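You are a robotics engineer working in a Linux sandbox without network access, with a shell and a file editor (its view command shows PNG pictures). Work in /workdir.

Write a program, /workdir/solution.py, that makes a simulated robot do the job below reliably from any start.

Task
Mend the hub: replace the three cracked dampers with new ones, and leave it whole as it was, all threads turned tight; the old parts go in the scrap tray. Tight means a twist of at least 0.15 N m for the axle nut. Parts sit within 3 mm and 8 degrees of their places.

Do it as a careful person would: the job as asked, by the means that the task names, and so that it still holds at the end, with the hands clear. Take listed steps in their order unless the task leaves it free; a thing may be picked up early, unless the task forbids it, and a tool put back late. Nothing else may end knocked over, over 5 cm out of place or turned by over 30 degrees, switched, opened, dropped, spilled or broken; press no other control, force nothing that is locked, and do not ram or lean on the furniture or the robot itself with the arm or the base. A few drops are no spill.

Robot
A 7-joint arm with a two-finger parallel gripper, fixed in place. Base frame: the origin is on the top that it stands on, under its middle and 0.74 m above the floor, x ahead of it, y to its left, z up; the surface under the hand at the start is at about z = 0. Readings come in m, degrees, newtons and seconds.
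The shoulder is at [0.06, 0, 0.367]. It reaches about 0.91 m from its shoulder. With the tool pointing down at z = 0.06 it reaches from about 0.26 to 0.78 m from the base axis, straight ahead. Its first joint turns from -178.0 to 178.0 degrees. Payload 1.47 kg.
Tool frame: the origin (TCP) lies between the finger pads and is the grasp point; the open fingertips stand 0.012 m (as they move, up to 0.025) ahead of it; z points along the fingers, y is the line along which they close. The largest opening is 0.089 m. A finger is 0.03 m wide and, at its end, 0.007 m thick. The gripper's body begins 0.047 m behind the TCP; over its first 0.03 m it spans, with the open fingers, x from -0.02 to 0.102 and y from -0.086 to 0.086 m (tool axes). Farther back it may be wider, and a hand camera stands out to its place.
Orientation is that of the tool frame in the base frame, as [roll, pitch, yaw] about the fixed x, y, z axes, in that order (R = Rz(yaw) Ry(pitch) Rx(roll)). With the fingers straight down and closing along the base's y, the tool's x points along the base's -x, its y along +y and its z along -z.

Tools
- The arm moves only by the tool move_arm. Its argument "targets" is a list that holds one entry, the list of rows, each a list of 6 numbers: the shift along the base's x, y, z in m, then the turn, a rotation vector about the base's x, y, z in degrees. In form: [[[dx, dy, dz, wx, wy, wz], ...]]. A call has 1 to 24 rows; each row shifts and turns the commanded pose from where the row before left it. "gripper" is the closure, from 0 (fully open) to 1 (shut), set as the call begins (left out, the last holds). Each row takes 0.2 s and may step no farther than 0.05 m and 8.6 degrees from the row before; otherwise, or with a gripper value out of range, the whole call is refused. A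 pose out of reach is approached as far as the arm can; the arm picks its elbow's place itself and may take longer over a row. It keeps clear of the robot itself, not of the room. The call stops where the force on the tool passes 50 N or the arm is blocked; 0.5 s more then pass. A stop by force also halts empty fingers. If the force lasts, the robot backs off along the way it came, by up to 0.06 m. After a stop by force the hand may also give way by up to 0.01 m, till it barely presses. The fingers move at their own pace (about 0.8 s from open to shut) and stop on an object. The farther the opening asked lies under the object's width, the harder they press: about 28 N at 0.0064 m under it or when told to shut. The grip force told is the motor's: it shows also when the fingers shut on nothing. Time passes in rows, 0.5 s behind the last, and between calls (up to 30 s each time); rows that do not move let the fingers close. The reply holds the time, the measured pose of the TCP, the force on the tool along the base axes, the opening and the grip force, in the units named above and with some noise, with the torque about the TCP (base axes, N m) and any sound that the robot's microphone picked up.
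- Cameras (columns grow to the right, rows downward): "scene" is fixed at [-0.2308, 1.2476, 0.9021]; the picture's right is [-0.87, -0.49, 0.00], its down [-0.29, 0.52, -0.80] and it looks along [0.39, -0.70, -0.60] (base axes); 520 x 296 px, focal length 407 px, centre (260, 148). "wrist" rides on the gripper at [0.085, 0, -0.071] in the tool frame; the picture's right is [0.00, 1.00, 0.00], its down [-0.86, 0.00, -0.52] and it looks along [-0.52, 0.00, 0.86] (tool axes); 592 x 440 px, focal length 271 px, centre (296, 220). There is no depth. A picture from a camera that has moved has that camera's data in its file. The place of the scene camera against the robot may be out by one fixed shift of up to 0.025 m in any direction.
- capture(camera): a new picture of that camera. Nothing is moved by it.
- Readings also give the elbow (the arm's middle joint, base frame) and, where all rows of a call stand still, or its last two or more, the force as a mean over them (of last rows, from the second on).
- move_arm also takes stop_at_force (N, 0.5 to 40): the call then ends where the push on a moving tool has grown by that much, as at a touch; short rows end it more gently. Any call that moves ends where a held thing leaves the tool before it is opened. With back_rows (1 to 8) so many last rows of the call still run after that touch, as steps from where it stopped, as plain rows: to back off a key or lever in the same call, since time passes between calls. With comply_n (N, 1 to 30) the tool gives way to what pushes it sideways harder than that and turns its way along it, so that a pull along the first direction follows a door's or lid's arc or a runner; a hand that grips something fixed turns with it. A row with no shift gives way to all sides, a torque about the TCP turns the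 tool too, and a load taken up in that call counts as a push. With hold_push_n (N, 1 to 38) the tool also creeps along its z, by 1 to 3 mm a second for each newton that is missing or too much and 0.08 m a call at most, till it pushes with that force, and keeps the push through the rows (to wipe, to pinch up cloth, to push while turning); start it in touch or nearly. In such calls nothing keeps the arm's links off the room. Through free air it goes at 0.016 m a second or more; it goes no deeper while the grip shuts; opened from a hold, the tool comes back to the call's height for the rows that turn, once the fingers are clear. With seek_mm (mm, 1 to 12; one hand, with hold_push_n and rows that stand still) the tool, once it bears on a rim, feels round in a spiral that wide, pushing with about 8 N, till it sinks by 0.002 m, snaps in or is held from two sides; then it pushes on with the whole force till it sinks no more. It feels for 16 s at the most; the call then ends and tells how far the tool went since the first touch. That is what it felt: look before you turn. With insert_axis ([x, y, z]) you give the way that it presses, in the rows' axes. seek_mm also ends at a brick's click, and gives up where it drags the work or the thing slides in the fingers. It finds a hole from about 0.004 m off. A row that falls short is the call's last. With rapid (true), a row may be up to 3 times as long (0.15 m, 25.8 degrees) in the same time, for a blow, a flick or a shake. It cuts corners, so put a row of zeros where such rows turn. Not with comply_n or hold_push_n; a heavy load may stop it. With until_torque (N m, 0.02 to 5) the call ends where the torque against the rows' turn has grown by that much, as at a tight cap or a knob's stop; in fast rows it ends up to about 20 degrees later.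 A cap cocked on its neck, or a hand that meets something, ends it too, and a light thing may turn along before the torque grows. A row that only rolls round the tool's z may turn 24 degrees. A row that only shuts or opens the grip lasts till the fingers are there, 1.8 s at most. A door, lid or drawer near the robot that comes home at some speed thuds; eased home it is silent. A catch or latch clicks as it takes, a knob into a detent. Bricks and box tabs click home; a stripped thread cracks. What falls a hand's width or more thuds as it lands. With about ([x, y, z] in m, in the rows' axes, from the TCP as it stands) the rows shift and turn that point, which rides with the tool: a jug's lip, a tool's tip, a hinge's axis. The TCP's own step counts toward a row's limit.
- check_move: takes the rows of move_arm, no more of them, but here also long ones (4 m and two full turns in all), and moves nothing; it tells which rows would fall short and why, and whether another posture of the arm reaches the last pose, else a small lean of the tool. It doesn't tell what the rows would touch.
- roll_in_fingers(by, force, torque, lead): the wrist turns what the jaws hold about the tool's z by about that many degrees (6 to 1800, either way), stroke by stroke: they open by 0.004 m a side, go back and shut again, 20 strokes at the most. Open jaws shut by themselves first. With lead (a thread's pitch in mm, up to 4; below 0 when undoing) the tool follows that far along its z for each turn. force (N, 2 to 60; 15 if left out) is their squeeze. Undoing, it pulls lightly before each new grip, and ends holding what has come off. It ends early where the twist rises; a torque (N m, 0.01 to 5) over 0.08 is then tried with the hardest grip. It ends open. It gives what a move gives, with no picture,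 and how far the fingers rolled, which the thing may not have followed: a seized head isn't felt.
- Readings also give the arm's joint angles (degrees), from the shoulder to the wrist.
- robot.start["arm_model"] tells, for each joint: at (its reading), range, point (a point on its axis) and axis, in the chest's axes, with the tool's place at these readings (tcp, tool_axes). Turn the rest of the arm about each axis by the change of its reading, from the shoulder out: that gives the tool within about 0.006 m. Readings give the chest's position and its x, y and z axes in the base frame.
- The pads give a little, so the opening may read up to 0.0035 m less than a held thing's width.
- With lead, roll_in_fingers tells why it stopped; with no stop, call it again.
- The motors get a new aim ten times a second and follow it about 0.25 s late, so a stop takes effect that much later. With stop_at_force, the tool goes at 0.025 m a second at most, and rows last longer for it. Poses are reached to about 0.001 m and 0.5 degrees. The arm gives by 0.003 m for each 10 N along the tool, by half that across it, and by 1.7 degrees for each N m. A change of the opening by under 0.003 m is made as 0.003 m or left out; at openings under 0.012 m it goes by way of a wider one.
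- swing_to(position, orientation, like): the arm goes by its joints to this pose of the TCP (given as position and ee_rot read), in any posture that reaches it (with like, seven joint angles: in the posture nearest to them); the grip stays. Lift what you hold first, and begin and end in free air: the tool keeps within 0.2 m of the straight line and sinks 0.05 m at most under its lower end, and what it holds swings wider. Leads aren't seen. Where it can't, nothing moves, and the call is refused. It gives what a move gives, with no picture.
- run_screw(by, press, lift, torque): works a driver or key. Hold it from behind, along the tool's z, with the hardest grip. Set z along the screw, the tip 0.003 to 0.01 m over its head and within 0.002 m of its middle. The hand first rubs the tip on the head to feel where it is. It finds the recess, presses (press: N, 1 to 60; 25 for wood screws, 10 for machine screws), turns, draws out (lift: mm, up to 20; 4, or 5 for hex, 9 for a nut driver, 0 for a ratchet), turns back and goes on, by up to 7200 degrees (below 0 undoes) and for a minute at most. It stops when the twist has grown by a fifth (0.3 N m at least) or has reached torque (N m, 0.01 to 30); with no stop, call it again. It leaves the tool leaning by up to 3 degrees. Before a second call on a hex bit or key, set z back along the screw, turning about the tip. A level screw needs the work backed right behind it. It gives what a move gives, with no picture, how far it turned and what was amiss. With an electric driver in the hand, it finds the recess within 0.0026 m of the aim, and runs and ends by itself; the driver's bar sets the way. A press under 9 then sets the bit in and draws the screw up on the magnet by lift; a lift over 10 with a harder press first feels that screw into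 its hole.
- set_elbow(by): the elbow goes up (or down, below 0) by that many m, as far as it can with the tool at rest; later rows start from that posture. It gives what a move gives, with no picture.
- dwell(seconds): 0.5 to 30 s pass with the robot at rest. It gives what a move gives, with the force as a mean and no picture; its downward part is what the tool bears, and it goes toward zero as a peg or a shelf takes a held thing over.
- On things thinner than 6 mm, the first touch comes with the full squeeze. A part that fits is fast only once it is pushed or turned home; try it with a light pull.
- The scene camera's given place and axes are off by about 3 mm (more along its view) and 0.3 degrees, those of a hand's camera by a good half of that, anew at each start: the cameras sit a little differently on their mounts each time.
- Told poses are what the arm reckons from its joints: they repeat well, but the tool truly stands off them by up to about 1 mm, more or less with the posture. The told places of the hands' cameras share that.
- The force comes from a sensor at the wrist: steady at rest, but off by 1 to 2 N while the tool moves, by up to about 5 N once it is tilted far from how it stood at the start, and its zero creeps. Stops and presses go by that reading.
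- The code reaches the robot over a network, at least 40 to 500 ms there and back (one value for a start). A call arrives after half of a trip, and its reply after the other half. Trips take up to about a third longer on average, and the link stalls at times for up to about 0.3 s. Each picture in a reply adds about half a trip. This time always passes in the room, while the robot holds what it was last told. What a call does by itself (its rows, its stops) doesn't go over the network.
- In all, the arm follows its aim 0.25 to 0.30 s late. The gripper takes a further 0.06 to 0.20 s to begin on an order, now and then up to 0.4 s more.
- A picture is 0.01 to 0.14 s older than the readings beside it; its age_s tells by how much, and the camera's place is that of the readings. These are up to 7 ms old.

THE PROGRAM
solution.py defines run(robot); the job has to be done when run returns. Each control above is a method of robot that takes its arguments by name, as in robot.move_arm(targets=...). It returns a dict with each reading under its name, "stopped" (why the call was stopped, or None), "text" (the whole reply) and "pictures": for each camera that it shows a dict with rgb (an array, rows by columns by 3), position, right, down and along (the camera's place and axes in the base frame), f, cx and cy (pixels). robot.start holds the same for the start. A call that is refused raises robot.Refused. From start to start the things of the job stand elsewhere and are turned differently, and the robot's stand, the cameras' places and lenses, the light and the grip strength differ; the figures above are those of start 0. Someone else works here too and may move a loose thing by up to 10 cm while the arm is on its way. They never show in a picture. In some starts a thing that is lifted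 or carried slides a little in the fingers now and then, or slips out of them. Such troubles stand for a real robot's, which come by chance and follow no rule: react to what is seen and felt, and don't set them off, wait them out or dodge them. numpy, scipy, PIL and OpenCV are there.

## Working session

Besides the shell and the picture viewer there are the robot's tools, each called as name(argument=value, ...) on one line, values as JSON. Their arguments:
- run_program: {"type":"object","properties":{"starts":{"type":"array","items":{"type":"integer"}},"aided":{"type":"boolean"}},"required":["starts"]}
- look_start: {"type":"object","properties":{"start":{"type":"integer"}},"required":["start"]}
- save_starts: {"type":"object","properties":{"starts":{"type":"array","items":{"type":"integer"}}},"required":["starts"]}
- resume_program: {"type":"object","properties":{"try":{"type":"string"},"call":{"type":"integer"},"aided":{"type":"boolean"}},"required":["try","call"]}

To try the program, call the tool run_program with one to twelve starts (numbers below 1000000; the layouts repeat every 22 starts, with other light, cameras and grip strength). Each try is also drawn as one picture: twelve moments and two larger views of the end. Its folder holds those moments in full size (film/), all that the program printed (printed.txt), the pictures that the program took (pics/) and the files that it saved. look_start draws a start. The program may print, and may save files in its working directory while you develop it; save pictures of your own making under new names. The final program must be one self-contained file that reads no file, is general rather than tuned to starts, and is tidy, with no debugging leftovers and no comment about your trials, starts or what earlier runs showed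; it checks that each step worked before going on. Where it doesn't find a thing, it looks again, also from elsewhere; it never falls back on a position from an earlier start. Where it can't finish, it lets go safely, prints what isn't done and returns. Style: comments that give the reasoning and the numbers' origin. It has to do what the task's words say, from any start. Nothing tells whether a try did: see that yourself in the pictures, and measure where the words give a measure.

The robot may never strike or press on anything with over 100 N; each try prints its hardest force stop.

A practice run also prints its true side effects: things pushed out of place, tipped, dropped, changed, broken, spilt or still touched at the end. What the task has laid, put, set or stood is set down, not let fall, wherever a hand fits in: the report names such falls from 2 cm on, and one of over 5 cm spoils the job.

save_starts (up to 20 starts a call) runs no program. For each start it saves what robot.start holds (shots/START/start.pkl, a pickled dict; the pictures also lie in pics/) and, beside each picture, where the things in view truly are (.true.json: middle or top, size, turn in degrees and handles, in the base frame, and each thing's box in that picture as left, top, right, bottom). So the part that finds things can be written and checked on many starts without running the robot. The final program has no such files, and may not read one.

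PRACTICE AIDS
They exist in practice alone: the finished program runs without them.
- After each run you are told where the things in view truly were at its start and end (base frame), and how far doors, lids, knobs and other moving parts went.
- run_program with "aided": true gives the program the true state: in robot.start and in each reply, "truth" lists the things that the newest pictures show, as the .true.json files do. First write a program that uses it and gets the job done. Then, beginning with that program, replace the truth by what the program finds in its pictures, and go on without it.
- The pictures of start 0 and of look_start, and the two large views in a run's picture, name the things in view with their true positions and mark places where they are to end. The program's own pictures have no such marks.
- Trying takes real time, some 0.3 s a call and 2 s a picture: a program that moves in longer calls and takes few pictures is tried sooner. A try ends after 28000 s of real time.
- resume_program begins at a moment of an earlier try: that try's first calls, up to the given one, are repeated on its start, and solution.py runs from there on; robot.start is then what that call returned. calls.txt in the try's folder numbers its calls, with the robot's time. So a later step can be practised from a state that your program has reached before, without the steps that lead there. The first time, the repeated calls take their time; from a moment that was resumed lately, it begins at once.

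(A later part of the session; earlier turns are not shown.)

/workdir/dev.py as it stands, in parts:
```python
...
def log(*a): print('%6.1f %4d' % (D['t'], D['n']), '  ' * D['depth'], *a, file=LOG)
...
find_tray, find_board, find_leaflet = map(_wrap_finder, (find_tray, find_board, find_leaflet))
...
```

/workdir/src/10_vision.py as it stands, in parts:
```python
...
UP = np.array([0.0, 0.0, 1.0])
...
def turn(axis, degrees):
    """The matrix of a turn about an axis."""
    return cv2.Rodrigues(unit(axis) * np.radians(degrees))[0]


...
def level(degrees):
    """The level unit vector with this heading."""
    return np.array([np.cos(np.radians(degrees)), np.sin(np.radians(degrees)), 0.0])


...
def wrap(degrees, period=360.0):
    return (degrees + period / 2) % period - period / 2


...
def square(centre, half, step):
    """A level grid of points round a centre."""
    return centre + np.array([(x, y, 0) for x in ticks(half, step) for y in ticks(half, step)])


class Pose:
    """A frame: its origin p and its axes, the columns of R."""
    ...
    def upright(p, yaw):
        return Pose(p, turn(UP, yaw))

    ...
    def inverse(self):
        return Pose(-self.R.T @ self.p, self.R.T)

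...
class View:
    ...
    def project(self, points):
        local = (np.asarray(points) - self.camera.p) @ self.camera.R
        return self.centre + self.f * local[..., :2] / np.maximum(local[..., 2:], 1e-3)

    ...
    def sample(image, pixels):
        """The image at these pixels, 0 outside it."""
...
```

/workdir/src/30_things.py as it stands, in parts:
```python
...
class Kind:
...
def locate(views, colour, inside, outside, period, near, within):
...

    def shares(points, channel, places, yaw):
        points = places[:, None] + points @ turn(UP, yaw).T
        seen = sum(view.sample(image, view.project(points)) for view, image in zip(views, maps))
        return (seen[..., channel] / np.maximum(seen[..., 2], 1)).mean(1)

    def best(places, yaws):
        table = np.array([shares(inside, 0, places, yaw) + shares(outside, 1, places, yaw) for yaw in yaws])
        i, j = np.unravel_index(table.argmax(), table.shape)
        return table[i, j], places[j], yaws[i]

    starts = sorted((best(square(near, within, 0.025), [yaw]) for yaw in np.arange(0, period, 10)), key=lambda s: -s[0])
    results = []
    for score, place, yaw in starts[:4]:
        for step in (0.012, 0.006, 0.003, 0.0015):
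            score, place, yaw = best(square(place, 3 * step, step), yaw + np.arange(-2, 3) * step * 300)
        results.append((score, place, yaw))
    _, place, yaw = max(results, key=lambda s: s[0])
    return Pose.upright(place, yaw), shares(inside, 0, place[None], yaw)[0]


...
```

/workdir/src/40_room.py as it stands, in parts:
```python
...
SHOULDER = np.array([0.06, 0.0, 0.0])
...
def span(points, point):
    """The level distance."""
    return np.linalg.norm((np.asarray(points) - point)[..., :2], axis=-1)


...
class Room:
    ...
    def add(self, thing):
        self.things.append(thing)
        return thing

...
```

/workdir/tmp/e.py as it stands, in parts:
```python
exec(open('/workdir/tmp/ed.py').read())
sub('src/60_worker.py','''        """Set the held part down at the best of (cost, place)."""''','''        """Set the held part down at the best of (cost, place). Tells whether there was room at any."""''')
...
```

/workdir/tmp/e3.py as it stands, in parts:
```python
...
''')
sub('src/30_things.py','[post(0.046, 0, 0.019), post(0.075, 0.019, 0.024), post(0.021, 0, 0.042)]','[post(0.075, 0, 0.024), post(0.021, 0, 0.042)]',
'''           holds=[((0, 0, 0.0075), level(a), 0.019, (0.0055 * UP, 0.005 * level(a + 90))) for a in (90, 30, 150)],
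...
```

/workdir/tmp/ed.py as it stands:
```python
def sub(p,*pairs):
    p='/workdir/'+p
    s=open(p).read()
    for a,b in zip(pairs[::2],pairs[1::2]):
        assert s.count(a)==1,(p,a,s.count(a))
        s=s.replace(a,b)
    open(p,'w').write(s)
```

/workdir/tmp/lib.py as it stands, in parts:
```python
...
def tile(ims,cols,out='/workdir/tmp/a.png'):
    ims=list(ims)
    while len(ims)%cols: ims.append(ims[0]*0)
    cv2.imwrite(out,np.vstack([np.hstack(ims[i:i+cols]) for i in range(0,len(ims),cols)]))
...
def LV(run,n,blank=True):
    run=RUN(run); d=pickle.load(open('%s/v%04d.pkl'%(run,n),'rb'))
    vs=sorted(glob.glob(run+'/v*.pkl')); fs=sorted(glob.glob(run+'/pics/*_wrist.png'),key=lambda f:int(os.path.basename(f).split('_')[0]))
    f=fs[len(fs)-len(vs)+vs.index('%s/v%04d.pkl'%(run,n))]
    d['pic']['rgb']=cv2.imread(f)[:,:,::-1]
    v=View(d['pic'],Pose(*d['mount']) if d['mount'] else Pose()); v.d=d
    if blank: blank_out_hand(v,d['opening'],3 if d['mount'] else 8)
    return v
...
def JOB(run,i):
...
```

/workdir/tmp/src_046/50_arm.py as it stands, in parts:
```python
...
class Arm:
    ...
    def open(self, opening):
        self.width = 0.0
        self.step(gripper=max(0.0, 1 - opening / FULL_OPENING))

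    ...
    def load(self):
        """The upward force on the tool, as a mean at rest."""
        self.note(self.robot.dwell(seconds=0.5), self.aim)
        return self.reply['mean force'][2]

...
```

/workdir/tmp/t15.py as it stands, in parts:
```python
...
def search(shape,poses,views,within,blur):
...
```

```bash
cd /workdir && cat dev.py; cat tmp/surv.py; cat tmp/maps.py; cat tmp/lib.py; cat devcfg.py; ls tries 2>/dev/null | tail -3; ls
```

```text
# ===================================== development harness =====================================
import pickle, os, sys, traceback
EXTRA = PREP = None
DROPS = None       # {kind name: chance per carry}
RESUME = None      # path of a state file
STOP_AFTER = None  # index of the last step
exec(open('/workdir/devcfg.py').read()) if os.path.exists('/workdir/devcfg.py') else None
T0 = time.time()
LOG = open('log.txt', 'w', buffering=1)
D = dict(n=0, t=0, depth=0, truth=[], pics=0, job=None, notes=[])
def log(*a): print('%6.1f %4d' % (D['t'], D['n']), '  ' * D['depth'], *a, file=LOG)
def fp(p): return '(%.1f %.1f %.1f | y%.1f t%.1f)' % (*(p.p * 1000), p.yaw, p.tilt)
def fg(p): return '(%.2f %.2f %.2f | %s)' % (*(p.p * 1000), rotation_vector(p.R @ np.diag([1., -1, -1]) @ turn(UP, -round(heading_of((p.R @ np.diag([1., -1, -1]))[:, 0]) / 15) * 15)).round(1))
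NAMES = {'spacer': 'spacer collar', 'sprocket': 'rear sprocket'}
def truth_of(kind, pose):
    mid = pose @ kind.middle
    c = [t for t in D['truth'] if t['name'] == NAMES.get(kind.name, kind.name) and 'centre' in t]
    if not c: return ''
    t = min(c, key=lambda t: np.linalg.norm(t['centre'] - mid))
    return 'TRUTH d=%s yaw %s tilt %s' % (((mid - t['centre']) * 1000).round(1), t['yaw'], t['tilt'])
RNG = np.random.default_rng()
def dropping(robot, name, kw):
    job = D['job']
    if not (DROPS and job and job.held and job.arm.width and name in ('swing_to', 'move_arm') and 'gripper' not in kw): return None
    if D.get('carried') is not job.held:
        D['carried'] = job.held
        D['countdown'] = RNG.choice([0, 1, 2, 2, 2, 2, 3, 4, 5]) if RNG.random() < DROPS.get(job.held.kind.name, 0) else -1
    D['countdown'] -= 1
    if D['countdown'] != -1 or (name == 'move_arm' and job.held.kind is SPROCKET and job.held.kind.bottom(job.arm.pose @ job.grip) < 0.02): return None
    u = RNG.uniform(0.1, 1); D['carried'] = None
    if name == 'swing_to':
        pose = job.arm.chain.forward(job.arm.joints + u * (np.array(kw['like']) - job.arm.joints))[0]
        robot.swing_to(position=pose.p.tolist(), orientation=Rotation.from_matrix(pose.R).as_euler('xyz', degrees=True).tolist(), like=(job.arm.joints + u * (np.array(kw['like']) - job.arm.joints)).tolist())
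        d = np.array(kw['position']) - pose.p; d = d / max(np.linalg.norm(d), 0.08) * 0.02
        rows = [[*d[:2].round(4).tolist(), 0, 0, 0, 0]] * 3
    else:
        rows = kw['targets'][0]
        robot.move_arm(**{**kw, 'targets': [rows[:max(1, int(u * len(rows)))]]}); rows = [[0] * 6]
    r0 = robot.move_arm(targets=[rows], gripper=max(0, 1 - (job.arm.opening + 0.004) / FULL_OPENING))
    r = robot.move_arm(targets=[[[0] * 6]], gripper=1.0); D['n'] += 2; r['stopped'] = 'injected'
    D['notes'].append('DROP %s z%.0f r%.0f' % (job.held.kind.name, 1000 * job.held.kind.bottom(Pose(r0['position'], job.arm.pose.R) @ job.grip), 1000 * span(r0['position'], job.hub.pose.p))); log('!!!!', D['notes'][-1])
    return r
class Spy:
    def __init__(s, robot): s._r = robot; s.start = robot.start; s.Refused = robot.Refused
    def __getattr__(s, name):
        f = getattr(s._r, name)
        def call(**kw):
            try: r = dropping(s._r, name, kw) or f(**kw)
            except s._r.Refused as e:
                log('REFUSED', name, str(e)[:30], *[np.round(v, 2 if k == 'position' else 0) for k, v in kw.items() if k != 'targets']); D['notes'].append('#%d REF' % D['n']); raise
            D['n'] += 1
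            if 'truth' in r: D['truth'] = r['truth']
            if name == 'capture':
                job = D['job']; D['pics'] += 1
                pic = dict(r['pictures']['wrist']); pic.pop('rgb')
                pickle.dump(dict(pic=pic, truth=r.get('truth'), opening=job.arm.opening, n=D['n'], mount=job.mount and (job.mount.p, job.mount.R),
                                 held=job.held and job.held.kind.name, grip=job.held and (job.grip.p, job.grip.R)), open('v%04d.pkl' % D['n'], 'wb'))
                log('capture')
            else:
                D['t'] = r['t']
                extra = [l for l in r['text'].split('\n') if not l.startswith(('t:', 'position', 'ee_rot', 'force', 'mean force', 'moment', 'grip_w', 'finger_f', 'joint angles', 'elbow', 'chest', 'joints allow', 'stops so far'))]
                arg = {k: round(v, 2) for k, v in kw.items() if k not in ('targets', 'position', 'orientation', 'like')}
                if 'targets' in kw:
                    rows = np.array(kw['targets'][0]); arg['d'] = '%dx %s %s' % (len(rows), (rows.sum(0)[:3] * 1000).round(1), rows.sum(0)[3:].round(1))
                if 'like' in kw: arg['dq'] = int(np.abs(np.array(kw['like']) - r['joint angles']).max()); arg['q'] = np.round(r['joint angles']).astype(int).tolist()
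                D['line'] = ('.', name, ' '.join('%s=%s' % x for x in arg.items()), '->', (np.array(r['position']) * 1000).round(1), 'F', r.get('mean force', r['force']), 'Mz', r['moment'][2], 'w', r['grip_width'], 'ff', r['finger_force'], ' '.join(extra).replace('the force on the tool changed by as much', 'TOUCH')[:150])
            return r
        return call
_note = Arm.note
def note(self, reply, aim):
    try: _note(self, reply, aim)
    finally:
        line = D.pop('line', None)
        if line: log(*line[:5], 'e', ((self.pose.p - self.aim.p) * 1000).round(1), *line[5:])
Arm.note = note
def traced(cls, name, after=None):
    f = getattr(cls, name)
    def g(self, *a, **k):
        log(name, *[x.kind.name for x in a if isinstance(x, Part)], *[np.round(x, 3) for x in a if isinstance(x, (np.ndarray, float, int))])
        D['depth'] += 1
        try:
            r = f(self, *a, **k)
            if after: log('=', after(self, r, *a))
            return r
        except Mishap as e:
            if not getattr(e, 'logged', 0):
                log('MISHAP', e); e.logged = 1; D['notes'].append('%.0fs #%d %s: %s' % (D['t'], D['n'], name, e))
            if sum('not to be found' in n for n in D['notes']) > 2: raise RuntimeError('lost for good')
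            if len(D['notes']) > 4 and len({n.split(': ')[-1] for n in D['notes'][-5:]}) == 1 and 'get at' not in str(e) or time.time() - T0 > 2400: raise RuntimeError('stuck')
            raise
        finally: D['depth'] -= 1
    setattr(cls, name, g)
_best_fit, _fit = best_fit, fit
def best_fit(shape, poses, views, *a, **k):
    r = _best_fit(shape, poses, views, *a, **k); (r[1] > 0.25 or 'blur' not in k) and log('  best_fit', fp(r[0]), 'rating %.2f' % r[1]); return r
def _wrap_finder(f):
    def g(*a):
        r = f(*a); log(f.__name__, fp(r[0]), 'score %.2f' % r[1]); return r
    return g
find_tray, find_board, find_leaflet = map(_wrap_finder, (find_tray, find_board, find_leaflet))
_part = lambda s, r, part, *a: '%s %s %s' % (r if r is not None else '', fp(part.pose), truth_of(part.kind, part.pose))
for _n in ('confirm', 'find'): traced(Worker, _n, _part)
traced(Worker, 'examine', lambda s, r, kind, *a: 'rating %.2f %s %s' % (r[0], r[1] and fp(r[1]), r[1] and truth_of(kind, r[1])))
traced(HubJob, 'is_fitted', _part)
traced(Worker, 'measure_grip', lambda s, r, v: '%s rate %.2f %s' % (fg(s.grip), rate(s.held.kind.held_shape, v.tool @ s.grip, [v]), truth_of(s.held.kind, v.tool @ s.grip)))
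traced(Worker, 'choose_grasp', lambda s, r, *a: '%s w %.3f open %.3f' % (fp(r[0]), r[1], r[2]))
traced(HubJob, 'measure_hub', lambda s, r: '%s mount %s %s' % (fp(s.hub.pose), (s.mount.p * 1000).round(1), rotation_vector(s.mount.R).round(2)))
traced(HubJob, 'locate_hub', lambda s, r: fp(s.hub.pose))
traced(HubJob, 'seat', lambda s, r, goal, *a: 'above goal %.1f' % ((s.held_bottom() - goal.p[2]) * 1000))
_cross = Worker.cross
def cross(self, goal, tries):
    r = _cross(self, goal, tries)
    if not r: log('NO WAY', fp(goal)); D['notes'].append('#%d NOWAY' % D['n'])
    return r
Worker.cross = cross
traced(Worker, 'let_go', lambda s, r: D.update(carried=None) or '')
for _n in ('push_out', 'pinch', 'lift', 'set_down', 'recover'): traced(Worker, _n)
for _n in ('survey', 'find_pockets', 'put_aside', 'scrap', 'fit_part', 'screw_on', 'check_scrap', 'locate_tray', 'locate_part', 'unscrew', 'take_for_seating'): traced(HubJob, _n)
for _n in ('nut_holds', 'tighten', 'can_seat'): traced(HubJob, _n, lambda s, r, *a: r)
def _things(job): return [(t.pose.p, t.pose.R, t.known, getattr(t, 'fitted', None)) for t in job.room.things]
def save_state(job, i):
    st = dict(v2=1, i=i, n=D['n'], things=_things(job), mount=job.mount and (job.mount.p, job.mount.R), lowest=job.lowest, bare=np.packbits(job.room.bare),
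              to_cloth=job.room.to_cloth.astype('f2'), to_edge=job.room.to_edge.astype('f2'), start={k: v for k, v in D['start'].items() if k != 'pictures'},
              aim=(job.arm.aim.p, job.arm.aim.R), homes=[(h.p, h.R) for h in job.homes.values()], reply={k: v for k, v in job.arm.reply.items() if k != 'pictures'})
    import gzip; pickle.dump(st, gzip.open('state%02d.pk' % i, 'wb'))
def load_state(job, st):
    if 'v2' not in st: st['things'].insert(1, st['things'].pop(4))
    for t, (p, R, known, fitted) in zip(job.room.things, st['things']):
        t.pose, t.known = Pose(p, R), known
        if fitted is not None: t.fitted = fitted
    job.mount = st['mount'] and Pose(*st['mount']); job.lowest = st['lowest']; room = job.room
    room.bare = np.unpackbits(st['bare'])[:room.bare.size].reshape(room.bare.shape) > 0
    room.to_cloth, room.to_edge = st['to_cloth'].astype(float), st['to_edge'].astype(float)
    for k, h in zip(list(job.homes)[:3], st['homes']): job.homes[k] = Pose(*h)
    job.arm.note(st['reply'], Pose(*st['aim']))
def run(robot):
    spy = Spy(robot); first = 0
    if RESUME:
        import gzip; st = pickle.load(gzip.open(RESUME)); spy.start = st['start']; D['n'] = st['n']; first = st['i']
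    D['start'] = spy.start
    job = D['job'] = HubJob(spy)
    if RESUME:
        load_state(job, st)
        if 'joint angles' in robot.start: job.arm.note(robot.start, None)
        if PREP: PREP(job)
    steps = job.steps()
    try:
        if EXTRA: EXTRA(job); return
        for i, (name, step) in enumerate(steps):
            if i < first: continue
            if STOP_AFTER is not None and i > STOP_AFTER: break
            save_state(job, i); log('#### STEP', i, name)
            trouble = job.persist(step)
            if trouble:
                print('STOPPED at step', i, name, ':', trouble); job.persist(job.recover); break
        else: print('MENDED')
        save_state(job, 99)
        job.persist(job.stand_back)
    except Exception:
        log(traceback.format_exc()); print(traceback.format_exc()[-900:])
    print('; '.join(n for i, n in enumerate(D['notes']) if not (i and 'slipped' in n and 'DROP' in D['notes'][i - 1]) and not (i and n.split(' ', 2)[-1] == D['notes'][i - 1].split(' ', 2)[-1]))[:500])
import sys
SRC=sys.argv[1]
exec(open('/workdir/tmp/lib.py').read().replace('/workdir/src/',SRC+'/'))
from multiprocessing import Pool
import re
def one(run):
    try:
        L=open(run+'/log.txt').read()
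        if 'STEP 0' not in L: return None
        m=re.search(r'(\d+) +#### STEP 1 ',L); last=int(m.group(1)) if m else 60
        ns=[n for n in sorted(int(os.path.basename(f)[1:5]) for f in glob.glob(run+'/v*.pkl')) if n<=last][:16]
        vs=[LV(run,n) for n in ns]
        m=re.search(r'= \(([-\d.]+) ([-\d.]+) 0.0 \| [^)]*\) mount',L)
        hub=np.array([float(m.group(1)),float(m.group(2)),0])/1000 if m else {66:np.array([0.36,0.38,0]),1001:np.array([0.26,0.34,0])}[int(run.split('start')[-1])]
        T,F=[],[];miss=0
        for v in vs:
            px=v.project(hub+0.08*UP).astype(int); vis=40<px[0]<550 and 40<px[1]<400 and v.usable[px[1]-35:px[1]+35,px[0]-35:px[0]+35].mean()>0.98
            ok=False
            for p in find_bolt_circle(v,SPROCKET_SEAT)[:1]:
                q,r,_=fit(CLOSED_HUB,p.shifted(-SPROCKET_SEAT*UP),[v],FLAT); ok=span(q.p,hub)<0.02; (T if ok else F).append(r)
            miss+=vis and not ok
        o=vs[-4:] if int(run.split('start')[-1])!=66 else vs[:9]
        return os.path.basename(run),T,F,miss,[f(o,hub,0.45)[1] for f in (find_tray,find_board,find_leaflet)]
    except Exception as e: return None
runs={}
for r in sorted(glob.glob('/workdir/runs/0[2-9]*')):
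    if os.path.exists(r+'/log.txt') and 'STEP 0' in open(r+'/log.txt').read(300): runs[r.split('start')[-1]]=r
with Pool(os.cpu_count()) as p: R=[r for r in p.map(one,list(runs.values())) if r]
pickle.dump(R,open('/workdir/tmp/surv_%s.pk'%os.path.basename(SRC),'wb'))
T=np.concatenate([r[1] for r in R]);F=np.concatenate([r[2] for r in R]+[[0]])
print(len(R),'true',len(T),np.sort(T)[:12].round(2),'false',len(F),np.sort(F)[-6:].round(2),'miss',[(r[0],r[3]) for r in R if r[3]])
for k,n in enumerate(('tray','board','leaflet')): print(n,[(r[0][4:],round(float(r[4][k]),2)) for r in sorted(R,key=lambda r:r[4][k])[:6]],np.median([r[4][k] for r in R]).round(2))
exec(open('/workdir/tmp/lib.py').read())
import re
runs={}
for r in sorted(glob.glob('/workdir/runs/0[2-9]*')):
    if os.path.exists(r+'/log.txt') and 'STEP 0' in open(r+'/log.txt').read(300): runs[r.split('start')[-1]]=r
ims=[]
for s,run in runs.items():
    L=open(run+'/log.txt').read(); m=re.search(r'(\d+) +#### STEP 1 ',L); last=int(m.group(1)) if m else 30
    vs=[LV(run,n) for n in sorted(int(os.path.basename(f)[1:5]) for f in glob.glob(run+'/v*.pkl')) if n<=last]
    r=Room(); r.map_bench(vs)
    im=np.dstack([r.bare*255,(r.to_edge>0)*128,(r.to_cloth==0)*255]).astype('u1')[::-1]
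    im=cv2.resize(im,(170,170),interpolation=cv2.INTER_AREA); cv2.putText(im,s,(2,14),0,0.5,(255,255,255)); ims.append(im)
tile(ims,10)
import os; os.environ['OMP_NUM_THREADS']='1'
import glob,pickle,gzip,sys
for _f in sorted(glob.glob('/workdir/src/*.py')): exec(compile(open(_f).read(),_f,'exec'))
np.set_printoptions(suppress=True,linewidth=200)
def draw(view,items,scale=3,crop=None):
    im=cv2.resize(view.rgb[:,:,::-1],None,fx=scale,fy=scale,interpolation=cv2.INTER_CUBIC)
    al=[]
    for shape,pose in items:
        idx,o=shape.edges_seen(pose.inverse()@view.camera.p)
        px=(view.project(pose@shape.points[idx])+0.5)*scale-0.5; al.append(px)
        for p,k in zip(px,o): cv2.circle(im,tuple(np.round(np.clip(p,-9999,9999)*16).astype(int).tolist()),14,(0,255,0) if k else (255,0,255),-1,cv2.LINE_AA,4)
    if crop:
        c=np.vstack(al).mean(0).astype(int); h=crop//2
        im=cv2.copyMakeBorder(im,h,h,h,h,0); c=np.clip(c,0,np.array(im.shape[1::-1])-crop); im=im[c[1]:c[1]+crop,c[0]:c[0]+crop]
    return im
def tile(ims,cols,out='/workdir/tmp/a.png'):
    ims=list(ims)
    while len(ims)%cols: ims.append(ims[0]*0)
    cv2.imwrite(out,np.vstack([np.hstack(ims[i:i+cols]) for i in range(0,len(ims),cols)]))
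def RUN(r): return glob.glob('/workdir/runs/%s*'%r)[0] if not r.startswith('/') else r
def LV(run,n,blank=True):
    run=RUN(run); d=pickle.load(open('%s/v%04d.pkl'%(run,n),'rb'))
    vs=sorted(glob.glob(run+'/v*.pkl')); fs=sorted(glob.glob(run+'/pics/*_wrist.png'),key=lambda f:int(os.path.basename(f).split('_')[0]))
    f=fs[len(fs)-len(vs)+vs.index('%s/v%04d.pkl'%(run,n))]
    d['pic']['rgb']=cv2.imread(f)[:,:,::-1]
    v=View(d['pic'],Pose(*d['mount']) if d['mount'] else Pose()); v.d=d
    if blank: blank_out_hand(v,d['opening'],3 if d['mount'] else 8)
    return v
class Fake:
    class Refused(Exception): pass
    def __init__(s,start): s.start=start
def JOB(run,i):
    st=pickle.load(gzip.open('%s/state%02d.pk'%(RUN(run),i))); job=HubJob(Fake(st['start']))
    if 'v2' not in st: st['things'].insert(1, st['things'].pop(4))
    for t,(p,R,known,fitted) in zip(job.room.things,st['things']):
        t.pose,t.known=Pose(p,R),known
        if fitted is not None: t.fitted=fitted
    job.mount=st['mount'] and Pose(*st['mount']); job.lowest=st['lowest']; room=job.room
    room.bare=np.unpackbits(st['bare'])[:room.bare.size].reshape(room.bare.shape)>0
    room.to_cloth,room.to_edge=st['to_cloth'].astype(float),st['to_edge'].astype(float)
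    for k,h in zip(list(job.homes)[:3],st['homes']): job.homes[k]=Pose(*h)
    job.arm.note(st['reply'],Pose(*st['aim'])); return job
DROPS = {'axle nut':0.2,'spacer':0.1,'sprocket':0.15,'new damper':0.1,'cracked damper':0.04}
__pycache__
build.sh
dev.py
devcfg.py
lib0.py
lib1.py
main0.py
pics
runs
shots
solution.py
src
start0
tmp
```

```bash
cd /workdir && ls shots | head -50 | tr '\n' ' '; ls shots/9; python3 -c "
import json,glob
for f in glob.glob('/workdir/shots/9/**/*.true.json',recursive=True)+glob.glob('/workdir/pics/*9*true.json')[:1]:
    d=json.load(open(f)); print(f)
    for t in (d if isinstance(d,list) else d.get('things',d)): print({k:v for k,v in t.items() if k not in('box',)} if isinstance(t,dict) else t)
" | cut -c1-220 | head -40
```

```text
0 1 10 1000 1001 1002 1003 1004 1005 1006 1007 1008 1009 1010 1011 1012 1013 1014 1015 1016 1017 1018 1019 1020 1021 1022 1023 1024 1025 1026 1027 1028 1029 1030 1031 1032 1033 1034 1035 1036 1037 1038 1039 1040 1041 1042 1043 1044 1045 1046 pics
start.pkl
/workdir/shots/9/pics/000_wrist.true.json
{'name': 'rear hub', 'centre': [0.252, -0.525, 0.066], 'size': [0.13, 0.13, 0.131], 'yaw': -110.0, 'tilt': 0, 'foot_top_z': [0.0, 0.131]}
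{'name': 'rear sprocket', 'centre': [0.252, -0.525, 0.077], 'size': [0.149, 0.147, 0.042], 'yaw': -20.0, 'tilt': 0, 'foot_top_z': [0.056, 0.098]}
{'name': 'spacer collar', 'centre': [0.252, -0.525, 0.106], 'size': [0.022, 0.022, 0.016], 'yaw': -110.0, 'tilt': 0, 'foot_top_z': [0.098, 0.114]}
{'name': 'new damper', 'centre': [0.312, -0.219, 0.021], 'size': [0.028, 0.054, 0.024], 'yaw': -68.0, 'tilt': 0, 'foot_top_z': [0.009, 0.033]}
{'name': 'new damper', 'centre': [0.272, -0.28, 0.021], 'size': [0.028, 0.054, 0.024], 'yaw': 85.0, 'tilt': 0, 'foot_top_z': [0.009, 0.033]}
{'name': 'new damper', 'centre': [0.197, -0.38, 0.021], 'size': [0.028, 0.054, 0.024], 'yaw': -46.0, 'tilt': 0, 'foot_top_z': [0.009, 0.033]}
{'name': 'axle nut', 'centre': [0.252, -0.525, 0.12], 'size': [0.025, 0.025, 0.013], 'yaw': -110.0, 'tilt': 0, 'foot_top_z': [0.114, 0.127]}
{'name': 'hub scrap', 'top': [0.278, -0.733, 0.004], 'size': [0.194, 0.154], 'yaw': -87.0}
{'name': 'parts board', 'centre': [0.285, -0.278, 0.005], 'size': [0.22, 0.22, 0.009], 'yaw': -94.0, 'tilt': 0, 'foot_top_z': [0.0, 0.009]}
/workdir/shots/9/pics/000_scene.true.json
{'name': 'rear hub', 'centre': [0.252, -0.525, 0.066], 'size': [0.13, 0.13, 0.131], 'yaw': -110.0, 'tilt': 0, 'foot_top_z': [0.0, 0.131]}
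{'name': 'rear sprocket', 'centre': [0.252, -0.525, 0.077], 'size': [0.149, 0.147, 0.042], 'yaw': -20.0, 'tilt': 0, 'foot_top_z': [0.056, 0.098]}
{'name': 'spacer collar', 'centre': [0.252, -0.525, 0.106], 'size': [0.022, 0.022, 0.016], 'yaw': -110.0, 'tilt': 0, 'foot_top_z': [0.098, 0.114]}
{'name': 'new damper', 'centre': [0.312, -0.219, 0.021], 'size': [0.028, 0.054, 0.024], 'yaw': -68.0, 'tilt': 0, 'foot_top_z': [0.009, 0.033]}
{'name': 'new damper', 'centre': [0.272, -0.28, 0.021], 'size': [0.028, 0.054, 0.024], 'yaw': 85.0, 'tilt': 0, 'foot_top_z': [0.009, 0.033]}
{'name': 'new damper', 'centre': [0.197, -0.38, 0.021], 'size': [0.028, 0.054, 0.024], 'yaw': -46.0, 'tilt': 0, 'foot_top_z': [0.009, 0.033]}
{'name': 'axle nut', 'centre': [0.252, -0.525, 0.12], 'size': [0.025, 0.025, 0.013], 'yaw': -110.0, 'tilt': 0, 'foot_top_z': [0.114, 0.127]}
{'name': 'hub scrap', 'top': [0.278, -0.733, 0.004], 'size': [0.194, 0.154], 'yaw': -87.0}
{'name': 'parts board', 'centre': [0.285, -0.278, 0.005], 'size': [0.22, 0.22, 0.009], 'yaw': -94.0, 'tilt': 0, 'foot_top_z': [0.0, 0.009]}
```

```bash
cd /workdir && cat > tmp/survcache.py <<'E'
exec(open('/workdir/tmp/lib.py').read())
import re
runs={}
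for r in sorted(glob.glob('/workdir/runs/0[2-9]*')):
    if os.path.exists(r+'/log.txt') and 'STEP 0' in open(r+'/log.txt').read(300): runs[int(r.split('start')[-1])]=r
out={}
for s,run in runs.items():
    L=open(run+'/log.txt').read(); m=re.search(r'(\d+) +#### STEP 1 ',L)
    if not m: print('skip',s); continue
    last=int(m.group(1))
    ns=[n for n in sorted(int(os.path.basename(f)[1:5]) for f in glob.glob(run+'/v*.pkl')) if n<=last]
    j=JOB(run,1)
    out[s]=dict(run=run,ns=ns,hub=j.hub.pose.p,leaf=(j.room.leaflet.pose.p,j.room.leaflet.pose.yaw),tray=(j.tray.pose.p,j.tray.pose.yaw),board=(j.board.pose.p,j.board.pose.yaw))
pickle.dump(out,open('tmp/survs.pk','wb'))
print(len(out))
by={}
for s,d in out.items(): by.setdefault(s%22,[]).append(s)
for l in sorted(by):
    d=out[by[l][-1]]; P=Pose.upright(*d['leaf']); 
    print(l,by[l],'leaf',P.p[:2].round(2),round(P.yaw),'hub',(P.inverse()@d['hub'])[:2].round(2),'tray',(P.inverse()@d['tray'][0])[:2].round(2),'board',(P.inverse()@d['board'][0])[:2].round(2),'robot',(P.inverse()@np.zeros(3))[:2].round(2))
E
python3 tmp/survcache.py
```

```text
57
0 [66, 1056] leaf [0.48 0.39] -90 hub [ 0.   -0.12] tray [ 0.21 -0.19] board [-0.23 -0.19] robot [ 0.39 -0.48]
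1 [1, 67] leaf [ 0.43 -0.43] -177 hub [ 0.02 -0.21] tray [ 0.24 -0.15] board [-0.19 -0.13] robot [ 0.41 -0.45]
2 [24] leaf [0.64 0.04] -138 hub [ 0.02 -0.17] tray [ 0.23 -0.16] board [-0.21 -0.16] robot [ 0.5  -0.41]
3 [3, 69, 1081] leaf [ 0.04 -0.53] 129 hub [-0.08 -0.16] tray [ 0.14 -0.18] board [-0.31 -0.19] robot [ 0.43 -0.31]
4 [4, 48, 1082] leaf [0.71 0.03] -136 hub [ 0.06 -0.15] tray [ 0.27 -0.19] board [-0.19 -0.19] robot [ 0.54 -0.46]
5 [5, 49, 1039] leaf [0.48 0.49] -90 hub [ 0.   -0.12] tray [ 0.23 -0.2 ] board [-0.21 -0.19] robot [ 0.49 -0.48]
6 [6, 50, 1084] leaf [ 0.4  -0.48] 179 hub [ 0.01 -0.1 ] tray [ 0.22 -0.21] board [-0.2  -0.18] robot [ 0.41 -0.46]
7 [7, 51, 1063] leaf [ 0.48 -0.47] 176 hub [ 0.09 -0.12] tray [ 0.32 -0.16] board [-0.12 -0.18] robot [ 0.51 -0.43]
8 [8, 30, 52, 1020] leaf [0.37 0.33] -91 hub [-0.12 -0.1 ] tray [ 0.07 -0.15] board [-0.32 -0.14] robot [ 0.33 -0.36]
9 [9, 53] leaf [ 0.53 -0.25] -123 hub [ 0.38 -0.08] tray [0.54 0.05] board [ 0.16 -0.19] robot [ 0.08 -0.58]
10 [10, 32, 54] leaf [ 0.03 -0.68] 137 hub [ 0.01 -0.25] tray [ 0.23 -0.21] board [-0.22 -0.16] robot [ 0.49 -0.48]
11 [11, 33, 55, 1001] leaf [0.41 0.33] -88 hub [-0.02 -0.16] tray [ 0.17 -0.21] board [-0.24 -0.16] robot [ 0.31 -0.43]
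12 [56, 1024] leaf [0.47 0.37] -93 hub [ 0.02 -0.18] tray [ 0.22 -0.17] board [-0.23 -0.18] robot [ 0.39 -0.46]
13 [13, 57] leaf [0.4 0.3] -131 hub [-0.03 -0.38] tray [ 0.22 -0.23] board [-0.24 -0.15] robot [ 0.49 -0.1 ]
14 [14, 36, 58] leaf [0.48 0.46] -91 hub [-0.02 -0.24] tray [ 0.2 -0.2] board [-0.27 -0.18] robot [ 0.47 -0.47]
15 [59] leaf [0.67 0.02] -134 hub [-0.01 -0.31] tray [ 0.2  -0.21] board [-0.23 -0.17] robot [ 0.48 -0.47]
16 [16, 38, 60, 1050] leaf [-0.    0.63] 43 hub [-0.01 -0.12] tray [ 0.2  -0.16] board [-0.23 -0.17] robot [-0.43 -0.46]
17 [61] leaf [0.46 0.43] -92 hub [ 0.03 -0.2 ] tray [ 0.25 -0.2 ] board [-0.18 -0.18] robot [ 0.44 -0.45]
18 [18, 40, 62] leaf [0.58 0.11] -136 hub [-0.   -0.17] tray [ 0.21 -0.15] board [-0.21 -0.15] robot [ 0.49 -0.33]
19 [19, 41, 63, 1031] leaf [0.4  0.35] -134 hub [ 0.02 -0.22] tray [ 0.23 -0.18] board [-0.19 -0.14] robot [ 0.52 -0.05]
20 [20, 64] leaf [ 0.53 -0.02] -133 hub [-0.09 -0.21] tray [ 0.13 -0.16] board [-0.3  -0.14] robot [ 0.35 -0.4 ]
21 [65, 1099] leaf [0.67 0.03] -130 hub [-0.   -0.22] tray [ 0.22 -0.22] board [-0.25 -0.15] robot [ 0.45 -0.49]
```

```bash
cd /workdir && cat > tmp/t1.py <<'E'
exec(open('/workdir/tmp/lib.py').read())
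S=pickle.load(open('tmp/survs.pk','rb'))
ims=[]
for s in (53,9):
    d=S[s]; vs=[LV(d['run'],n) for n in d['ns']]
    t=time.time(); p,sh=find_leaflet(vs,d['hub'],0.45); print(s,len(vs),p.p,p.yaw,sh,time.time()-t)
    q,sh=find_leaflet(vs,np.array([0.55,-0.56,0]),0.1); print(q.p,q.yaw,sh)
    if s==53:
      for v in vs[-4:]:
        im=v.rgb[:,:,::-1].copy()
        for P,c in ((p,(0,0,255)),(q,(0,255,0))):
            pts=P@np.array([(-0.21,0,0),(0.21,0,0),(0.21,0.1525,0.264),(-0.21,0.1525,0.264)])
            cv2.polylines(im,[v.project(pts).round().astype('i4')],True,c,1)
        ims.append(im)
tile(ims,2)
E
python3 tmp/t1.py
```

```text
53 4 [ 0.54019631 -0.1983087   0.        ] -118.64999999999995 0.2581025 0.5819308757781982
[ 0.4665 -0.5365  0.    ] -91.35000000000004 0.7834354
9 4 [ 0.53951109 -0.23895611  0.        ] -118.54999999999995 0.3332675 0.5630242824554443
[ 0.465  -0.5395  0.    ] -91.8 0.817767
```

View /workdir/tmp/a.png

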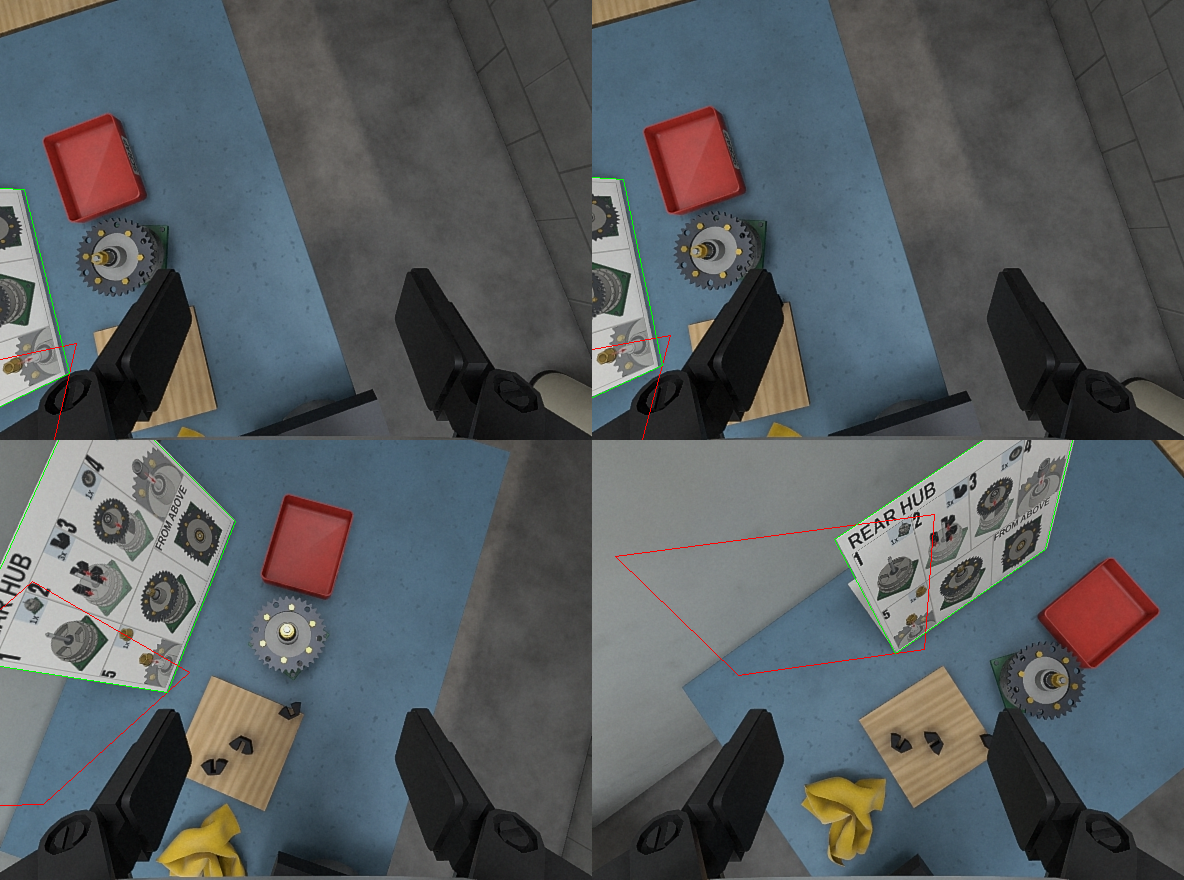

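```bash
cd /workdir && cp -r src tmp/src_047 && python3 - <<'E'
exec(open('/workdir/tmp/ed.py').read())
sub('src/30_things.py','''    def shares(points, channel, places, yaw):
        points = places[:, None] + points @ turn(UP, yaw).T
        seen = sum(view.sample(image, view.project(points)) for view, image in zip(views, maps))
        return (seen[..., channel] / np.maximum(seen[..., 2], 1)).mean(1)

    def best(places, yaws):
        table = np.array([shares(inside, 0, places, yaw) + shares(outside, 1, places, yaw) for yaw in yaws])
        i, j = np.unravel_index(table.argmax(), table.shape)
        return table[i, j], places[j], yaws[i]

    starts = sorted((best(square(near, within, 0.025), [yaw]) for yaw in np.arange(0, period, 10)), key=lambda s: -s[0])
    results = []
    for score, place, yaw in starts[:4]:
        for step in (0.012, 0.006, 0.003, 0.0015):
            score, place, yaw = best(square(place, 3 * step, step), yaw + np.arange(-2, 3) * step * 300)
        results.append((score, place, yaw))
    _, place, yaw = max(results, key=lambda s: s[0])
    return Pose.upright(place, yaw), shares(inside, 0, place[None], yaw)[0]
''','''    def shares(maps, points, channel, places, yaw):
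        points = places[:, None] + points @ turn(UP, yaw).T
        seen = sum(view.sample(image, view.project(points)) for view, image in zip(views, maps))
        return (seen[..., channel] / np.maximum(seen[..., 2], 1)).mean(1)

    def best(maps, places, yaws):
        table = np.array([shares(maps, inside, 0, places, yaw) + shares(maps, outside, 1, places, yaw) for yaw in yaws])
        i, j = np.unravel_index(table.argmax(), table.shape)
        return table[i, j], places[j], yaws[i]

    # The first pass may be out by half its step, about 6 pixels, so it counts a colour that lies that near.
    lenient = [cv2.dilate(image, np.ones((13, 13))) for image in maps]
    starts = [best(lenient, square(near, within, 0.025), [yaw]) for yaw in np.arange(0, period, 10)]
    results = []
    for score, place, yaw in sorted(starts, key=lambda s: -s[0])[:6]:
        for step in (0.012, 0.006, 0.003, 0.0015):
            score, place, yaw = best(maps, square(place, 3 * step, step), yaw + np.arange(-2, 3) * step * 300)
        results.append((score, place, yaw))
    _, place, yaw = max(results, key=lambda s: s[0])
    return Pose.upright(place, yaw), shares(maps, inside, 0, place[None], yaw)[0]
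''')
E
cat > tmp/t2.py <<'E'
exec(open('/workdir/tmp/lib.py').read())
from multiprocessing import Pool
S=pickle.load(open('tmp/survs.pk','rb'))
def one(s):
    d=S[s]; vs=[LV(d['run'],n) for n in d['ns']]
    out=[]
    for f,k,per in ((find_tray,'tray',180),(find_board,'board',90),(find_leaflet,'leaf',360)):
        p,sh=f(vs,d['hub'],0.45); out.append((span(p.p,d[k][0]),wrap(p.yaw-d[k][1],per),sh,p.p,p.yaw))
    return s,out
with Pool(2) as P: R=P.map(one,list(S))
pickle.dump(R,open('tmp/t2.pk','wb'))
for k,n in enumerate(('tray','board','leaf')):
    print(n,'moved',[(s,round(o[k][0],3),round(o[k][1])) for s,o in R if o[k][0]>0.008 or abs(o[k][1])>3],'low',[(s,round(float(o[k][2]),2)) for s,o in sorted(R,key=lambda r:r[1][k][2])[:6]])
E
time python3 tmp/t2.py
```

```text
tray moved [] low [(11, 0.76), (55, 0.79), (1001, 0.8), (33, 0.81), (57, 0.91), (60, 0.91)]
board moved [] low [(66, 0.6), (1081, 0.72), (69, 0.8), (1039, 0.81), (6, 0.82), (54, 0.82)]
leaf moved [(9, np.float64(0.31), 27), (53, np.float64(0.296), 31)] low [(13, 0.68), (59, 0.69), (57, 0.72), (16, 0.75), (5, 0.75), (4, 0.76)]
real	0m51.969s
user	1m30.237s
sys	0m2.035s
```

```bash
cd /workdir && cat > tmp/t3.py <<'E'
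exec(open('/workdir/tmp/lib.py').read())
from multiprocessing import Pool
S=pickle.load(open('tmp/survs.pk','rb')); REF=dict(pickle.load(open('tmp/t2.pk','rb')))
def one(a):
    s,seed=a; rng=np.random.default_rng(seed*10000+s)
    d=S[s]; vs=[LV(d['run'],n) for n in d['ns']]
    T=Pose.upright([*rng.uniform(-.02,.02,2),0],rng.uniform(0,360))
    for v in vs: v.camera=T@v.camera
    out=[]
    for k,(f,per) in enumerate(((find_tray,180),(find_board,90),(find_leaflet,360))):
        p,sh=f(vs,T@d['hub']+[*rng.uniform(-.012,.012,2),0],0.45); p=T.inverse()@p; r=REF[s][k]; out.append((span(p.p,r[3]),wrap(p.yaw-r[4],per),sh))
    return s,out
with Pool(2) as P: R=P.map(one,[(s,k) for s in S for k in range(3)])
for k,n in enumerate(('tray','board','leaf')):
    print(n,'moved',[(s,round(float(o[k][0]),3),round(o[k][1]),round(float(o[k][2]),2)) for s,o in R if o[k][0]>0.008 or abs(o[k][1])>3],'low',[(s,round(float(o[k][2]),2)) for s,o in sorted(R,key=lambda r:r[1][k][2])[:6]])
E
time python3 tmp/t3.py
```

```text
tray moved [] low [(11, 0.77), (11, 0.77), (11, 0.78), (55, 0.78), (55, 0.79), (55, 0.79)]
board moved [] low [(66, 0.6), (66, 0.6), (66, 0.6), (1081, 0.72), (1081, 0.73), (1081, 0.73)]
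leaf moved [] low [(59, 0.68), (13, 0.68), (13, 0.68), (13, 0.68), (59, 0.69), (59, 0.69)]
real	2m19.787s
user	4m26.870s
sys	0m7.262s
```

```bash
cd /workdir && cat > tmp/t4.py <<'E'
exec(open('/workdir/tmp/lib.py').read())
S=pickle.load(open('tmp/survs.pk','rb')); REF=dict(pickle.load(open('tmp/t2.pk','rb')))
ims=[]; done=set()
for s in sorted(S,key=lambda s:(s%22,-s)):
    d=S[s]; j=JOB(d['run'],1); r=j.room; L=Pose.upright(*REF[s][2][3:])
    pts=L.inverse()@r.cells[r.bare]
    hull=cv2.convexHull(pts[:,:2].astype('f4'))[:,0]
    e=np.roll(hull,-1,0)-hull; ln=np.linalg.norm(e,axis=1); ang=wrap(np.degrees(np.arctan2(e[:,1],e[:,0]))-180)
    ok=np.abs(ang)<15; i=np.argmax(ln*ok); n=level(ang[i]+90)[:2]
    A=np.arange(-12,12.1,0.5); pr=hull@np.array([level(a+90)[:2] for a in A]).T; w=np.ptp(pr,axis=0); k=w.argmin()
    if s%22 not in done or 0:
        print(s%22,s,'longest: len %.2f ang %.1f off %.3f'%(ln[i]*ok[i],ang[i],hull[i]@n),'| narrowest: ang %.1f width %.2f off %.3f'%(A[k],w[k],pr[:,k].max()),'| ymax %.3f'%hull[:,1].max())
        im=np.zeros((150,230,3),'u1'); q=np.round((pts[:,:2]*[1,-1]+[1.0,0.55])*115).astype(int); q=q[(q>=0).all(1)&(q[:,0]<230)&(q[:,1]<150)]; im[q[:,1],q[:,0]]=(200,140,100)
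        cv2.line(im,(91,63),(139,63),(255,255,255)); o=np.round(((L.inverse()@SHOULDER)[:2]*[1,-1]+[1,0.55])*115).astype(int); cv2.circle(im,o.tolist(),4,(0,0,255),-1); cv2.putText(im,str(s%22),(2,14),0,0.5,(255,255,255)); ims.append(im)
    done.add(s%22)
tile(ims,5)
E
python3 tmp/t4.py
```

```text
0 1056 longest: len 0.75 ang -0.3 off 0.219 | narrowest: ang -0.5 width 0.80 off 0.220 | ymax 0.221
1 67 longest: len 0.64 ang -3.5 off 0.266 | narrowest: ang -3.0 width 0.80 off 0.266 | ymax 0.294
2 24 longest: len 0.82 ang 2.9 off 0.265 | narrowest: ang 3.0 width 0.80 off 0.266 | ymax 0.295
3 1081 longest: len 0.33 ang -0.8 off 0.334 | narrowest: ang 5.5 width 0.89 off 0.335 | ymax 0.334
4 1082 longest: len 0.41 ang 10.3 off 0.192 | narrowest: ang 1.5 width 0.72 off 0.221 | ymax 0.236
5 1039 longest: len 0.65 ang 0.3 off 0.212 | narrowest: ang 0.0 width 0.79 off 0.213 | ymax 0.213
6 1084 longest: len 0.81 ang 1.7 off 0.221 | narrowest: ang 2.0 width 0.82 off 0.224 | ymax 0.234
7 1063 longest: len 0.36 ang -3.2 off 0.336 | narrowest: ang 4.5 width 0.94 off 0.358 | ymax 0.343
8 1020 longest: len 0.54 ang 0.5 off 0.277 | narrowest: ang 0.5 width 0.80 off 0.277 | ymax 0.282
9 53 longest: len 0.52 ang 0.8 off 0.227 | narrowest: ang 1.0 width 0.80 off 0.227 | ymax 0.231
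10 54 longest: len 0.42 ang 11.3 off 0.186 | narrowest: ang -1.5 width 0.80 off 0.230 | ymax 0.225
11 1001 longest: len 0.88 ang -2.1 off 0.225 | narrowest: ang -2.0 width 0.80 off 0.227 | ymax 0.244
12 1024 longest: len 0.88 ang 2.3 off 0.225 | narrowest: ang 2.5 width 0.80 off 0.226 | ymax 0.248
13 57 longest: len 0.36 ang -5.3 off 0.220 | narrowest: ang -4.5 width 0.81 off 0.224 | ymax 0.262
14 58 longest: len 0.77 ang 0.8 off 0.222 | narrowest: ang 1.0 width 0.81 off 0.224 | ymax 0.226
15 59 longest: len 0.56 ang 2.4 off 0.211 | narrowest: ang 2.0 width 0.79 off 0.213 | ymax 0.224
16 1050 longest: len 0.89 ang 2.1 off 0.242 | narrowest: ang 2.0 width 0.79 off 0.243 | ymax 0.252
17 61 longest: len 0.92 ang 1.7 off 0.238 | narrowest: ang 2.0 width 0.80 off 0.240 | ymax 0.253
18 62 longest: len 0.45 ang 0.4 off 0.261 | narrowest: ang 1.0 width 0.80 off 0.261 | ymax 0.265
19 1031 longest: len 0.27 ang -2.0 off 0.261 | narrowest: ang -1.5 width 0.80 off 0.260 | ymax 0.272
20 64 longest: len 0.45 ang -3.1 off 0.260 | narrowest: ang -2.5 width 0.81 off 0.264 | ymax 0.281
21 1099 longest: len 0.50 ang 3.7 off 0.207 | narrowest: ang -3.0 width 0.80 off 0.232 | ymax 0.221
```

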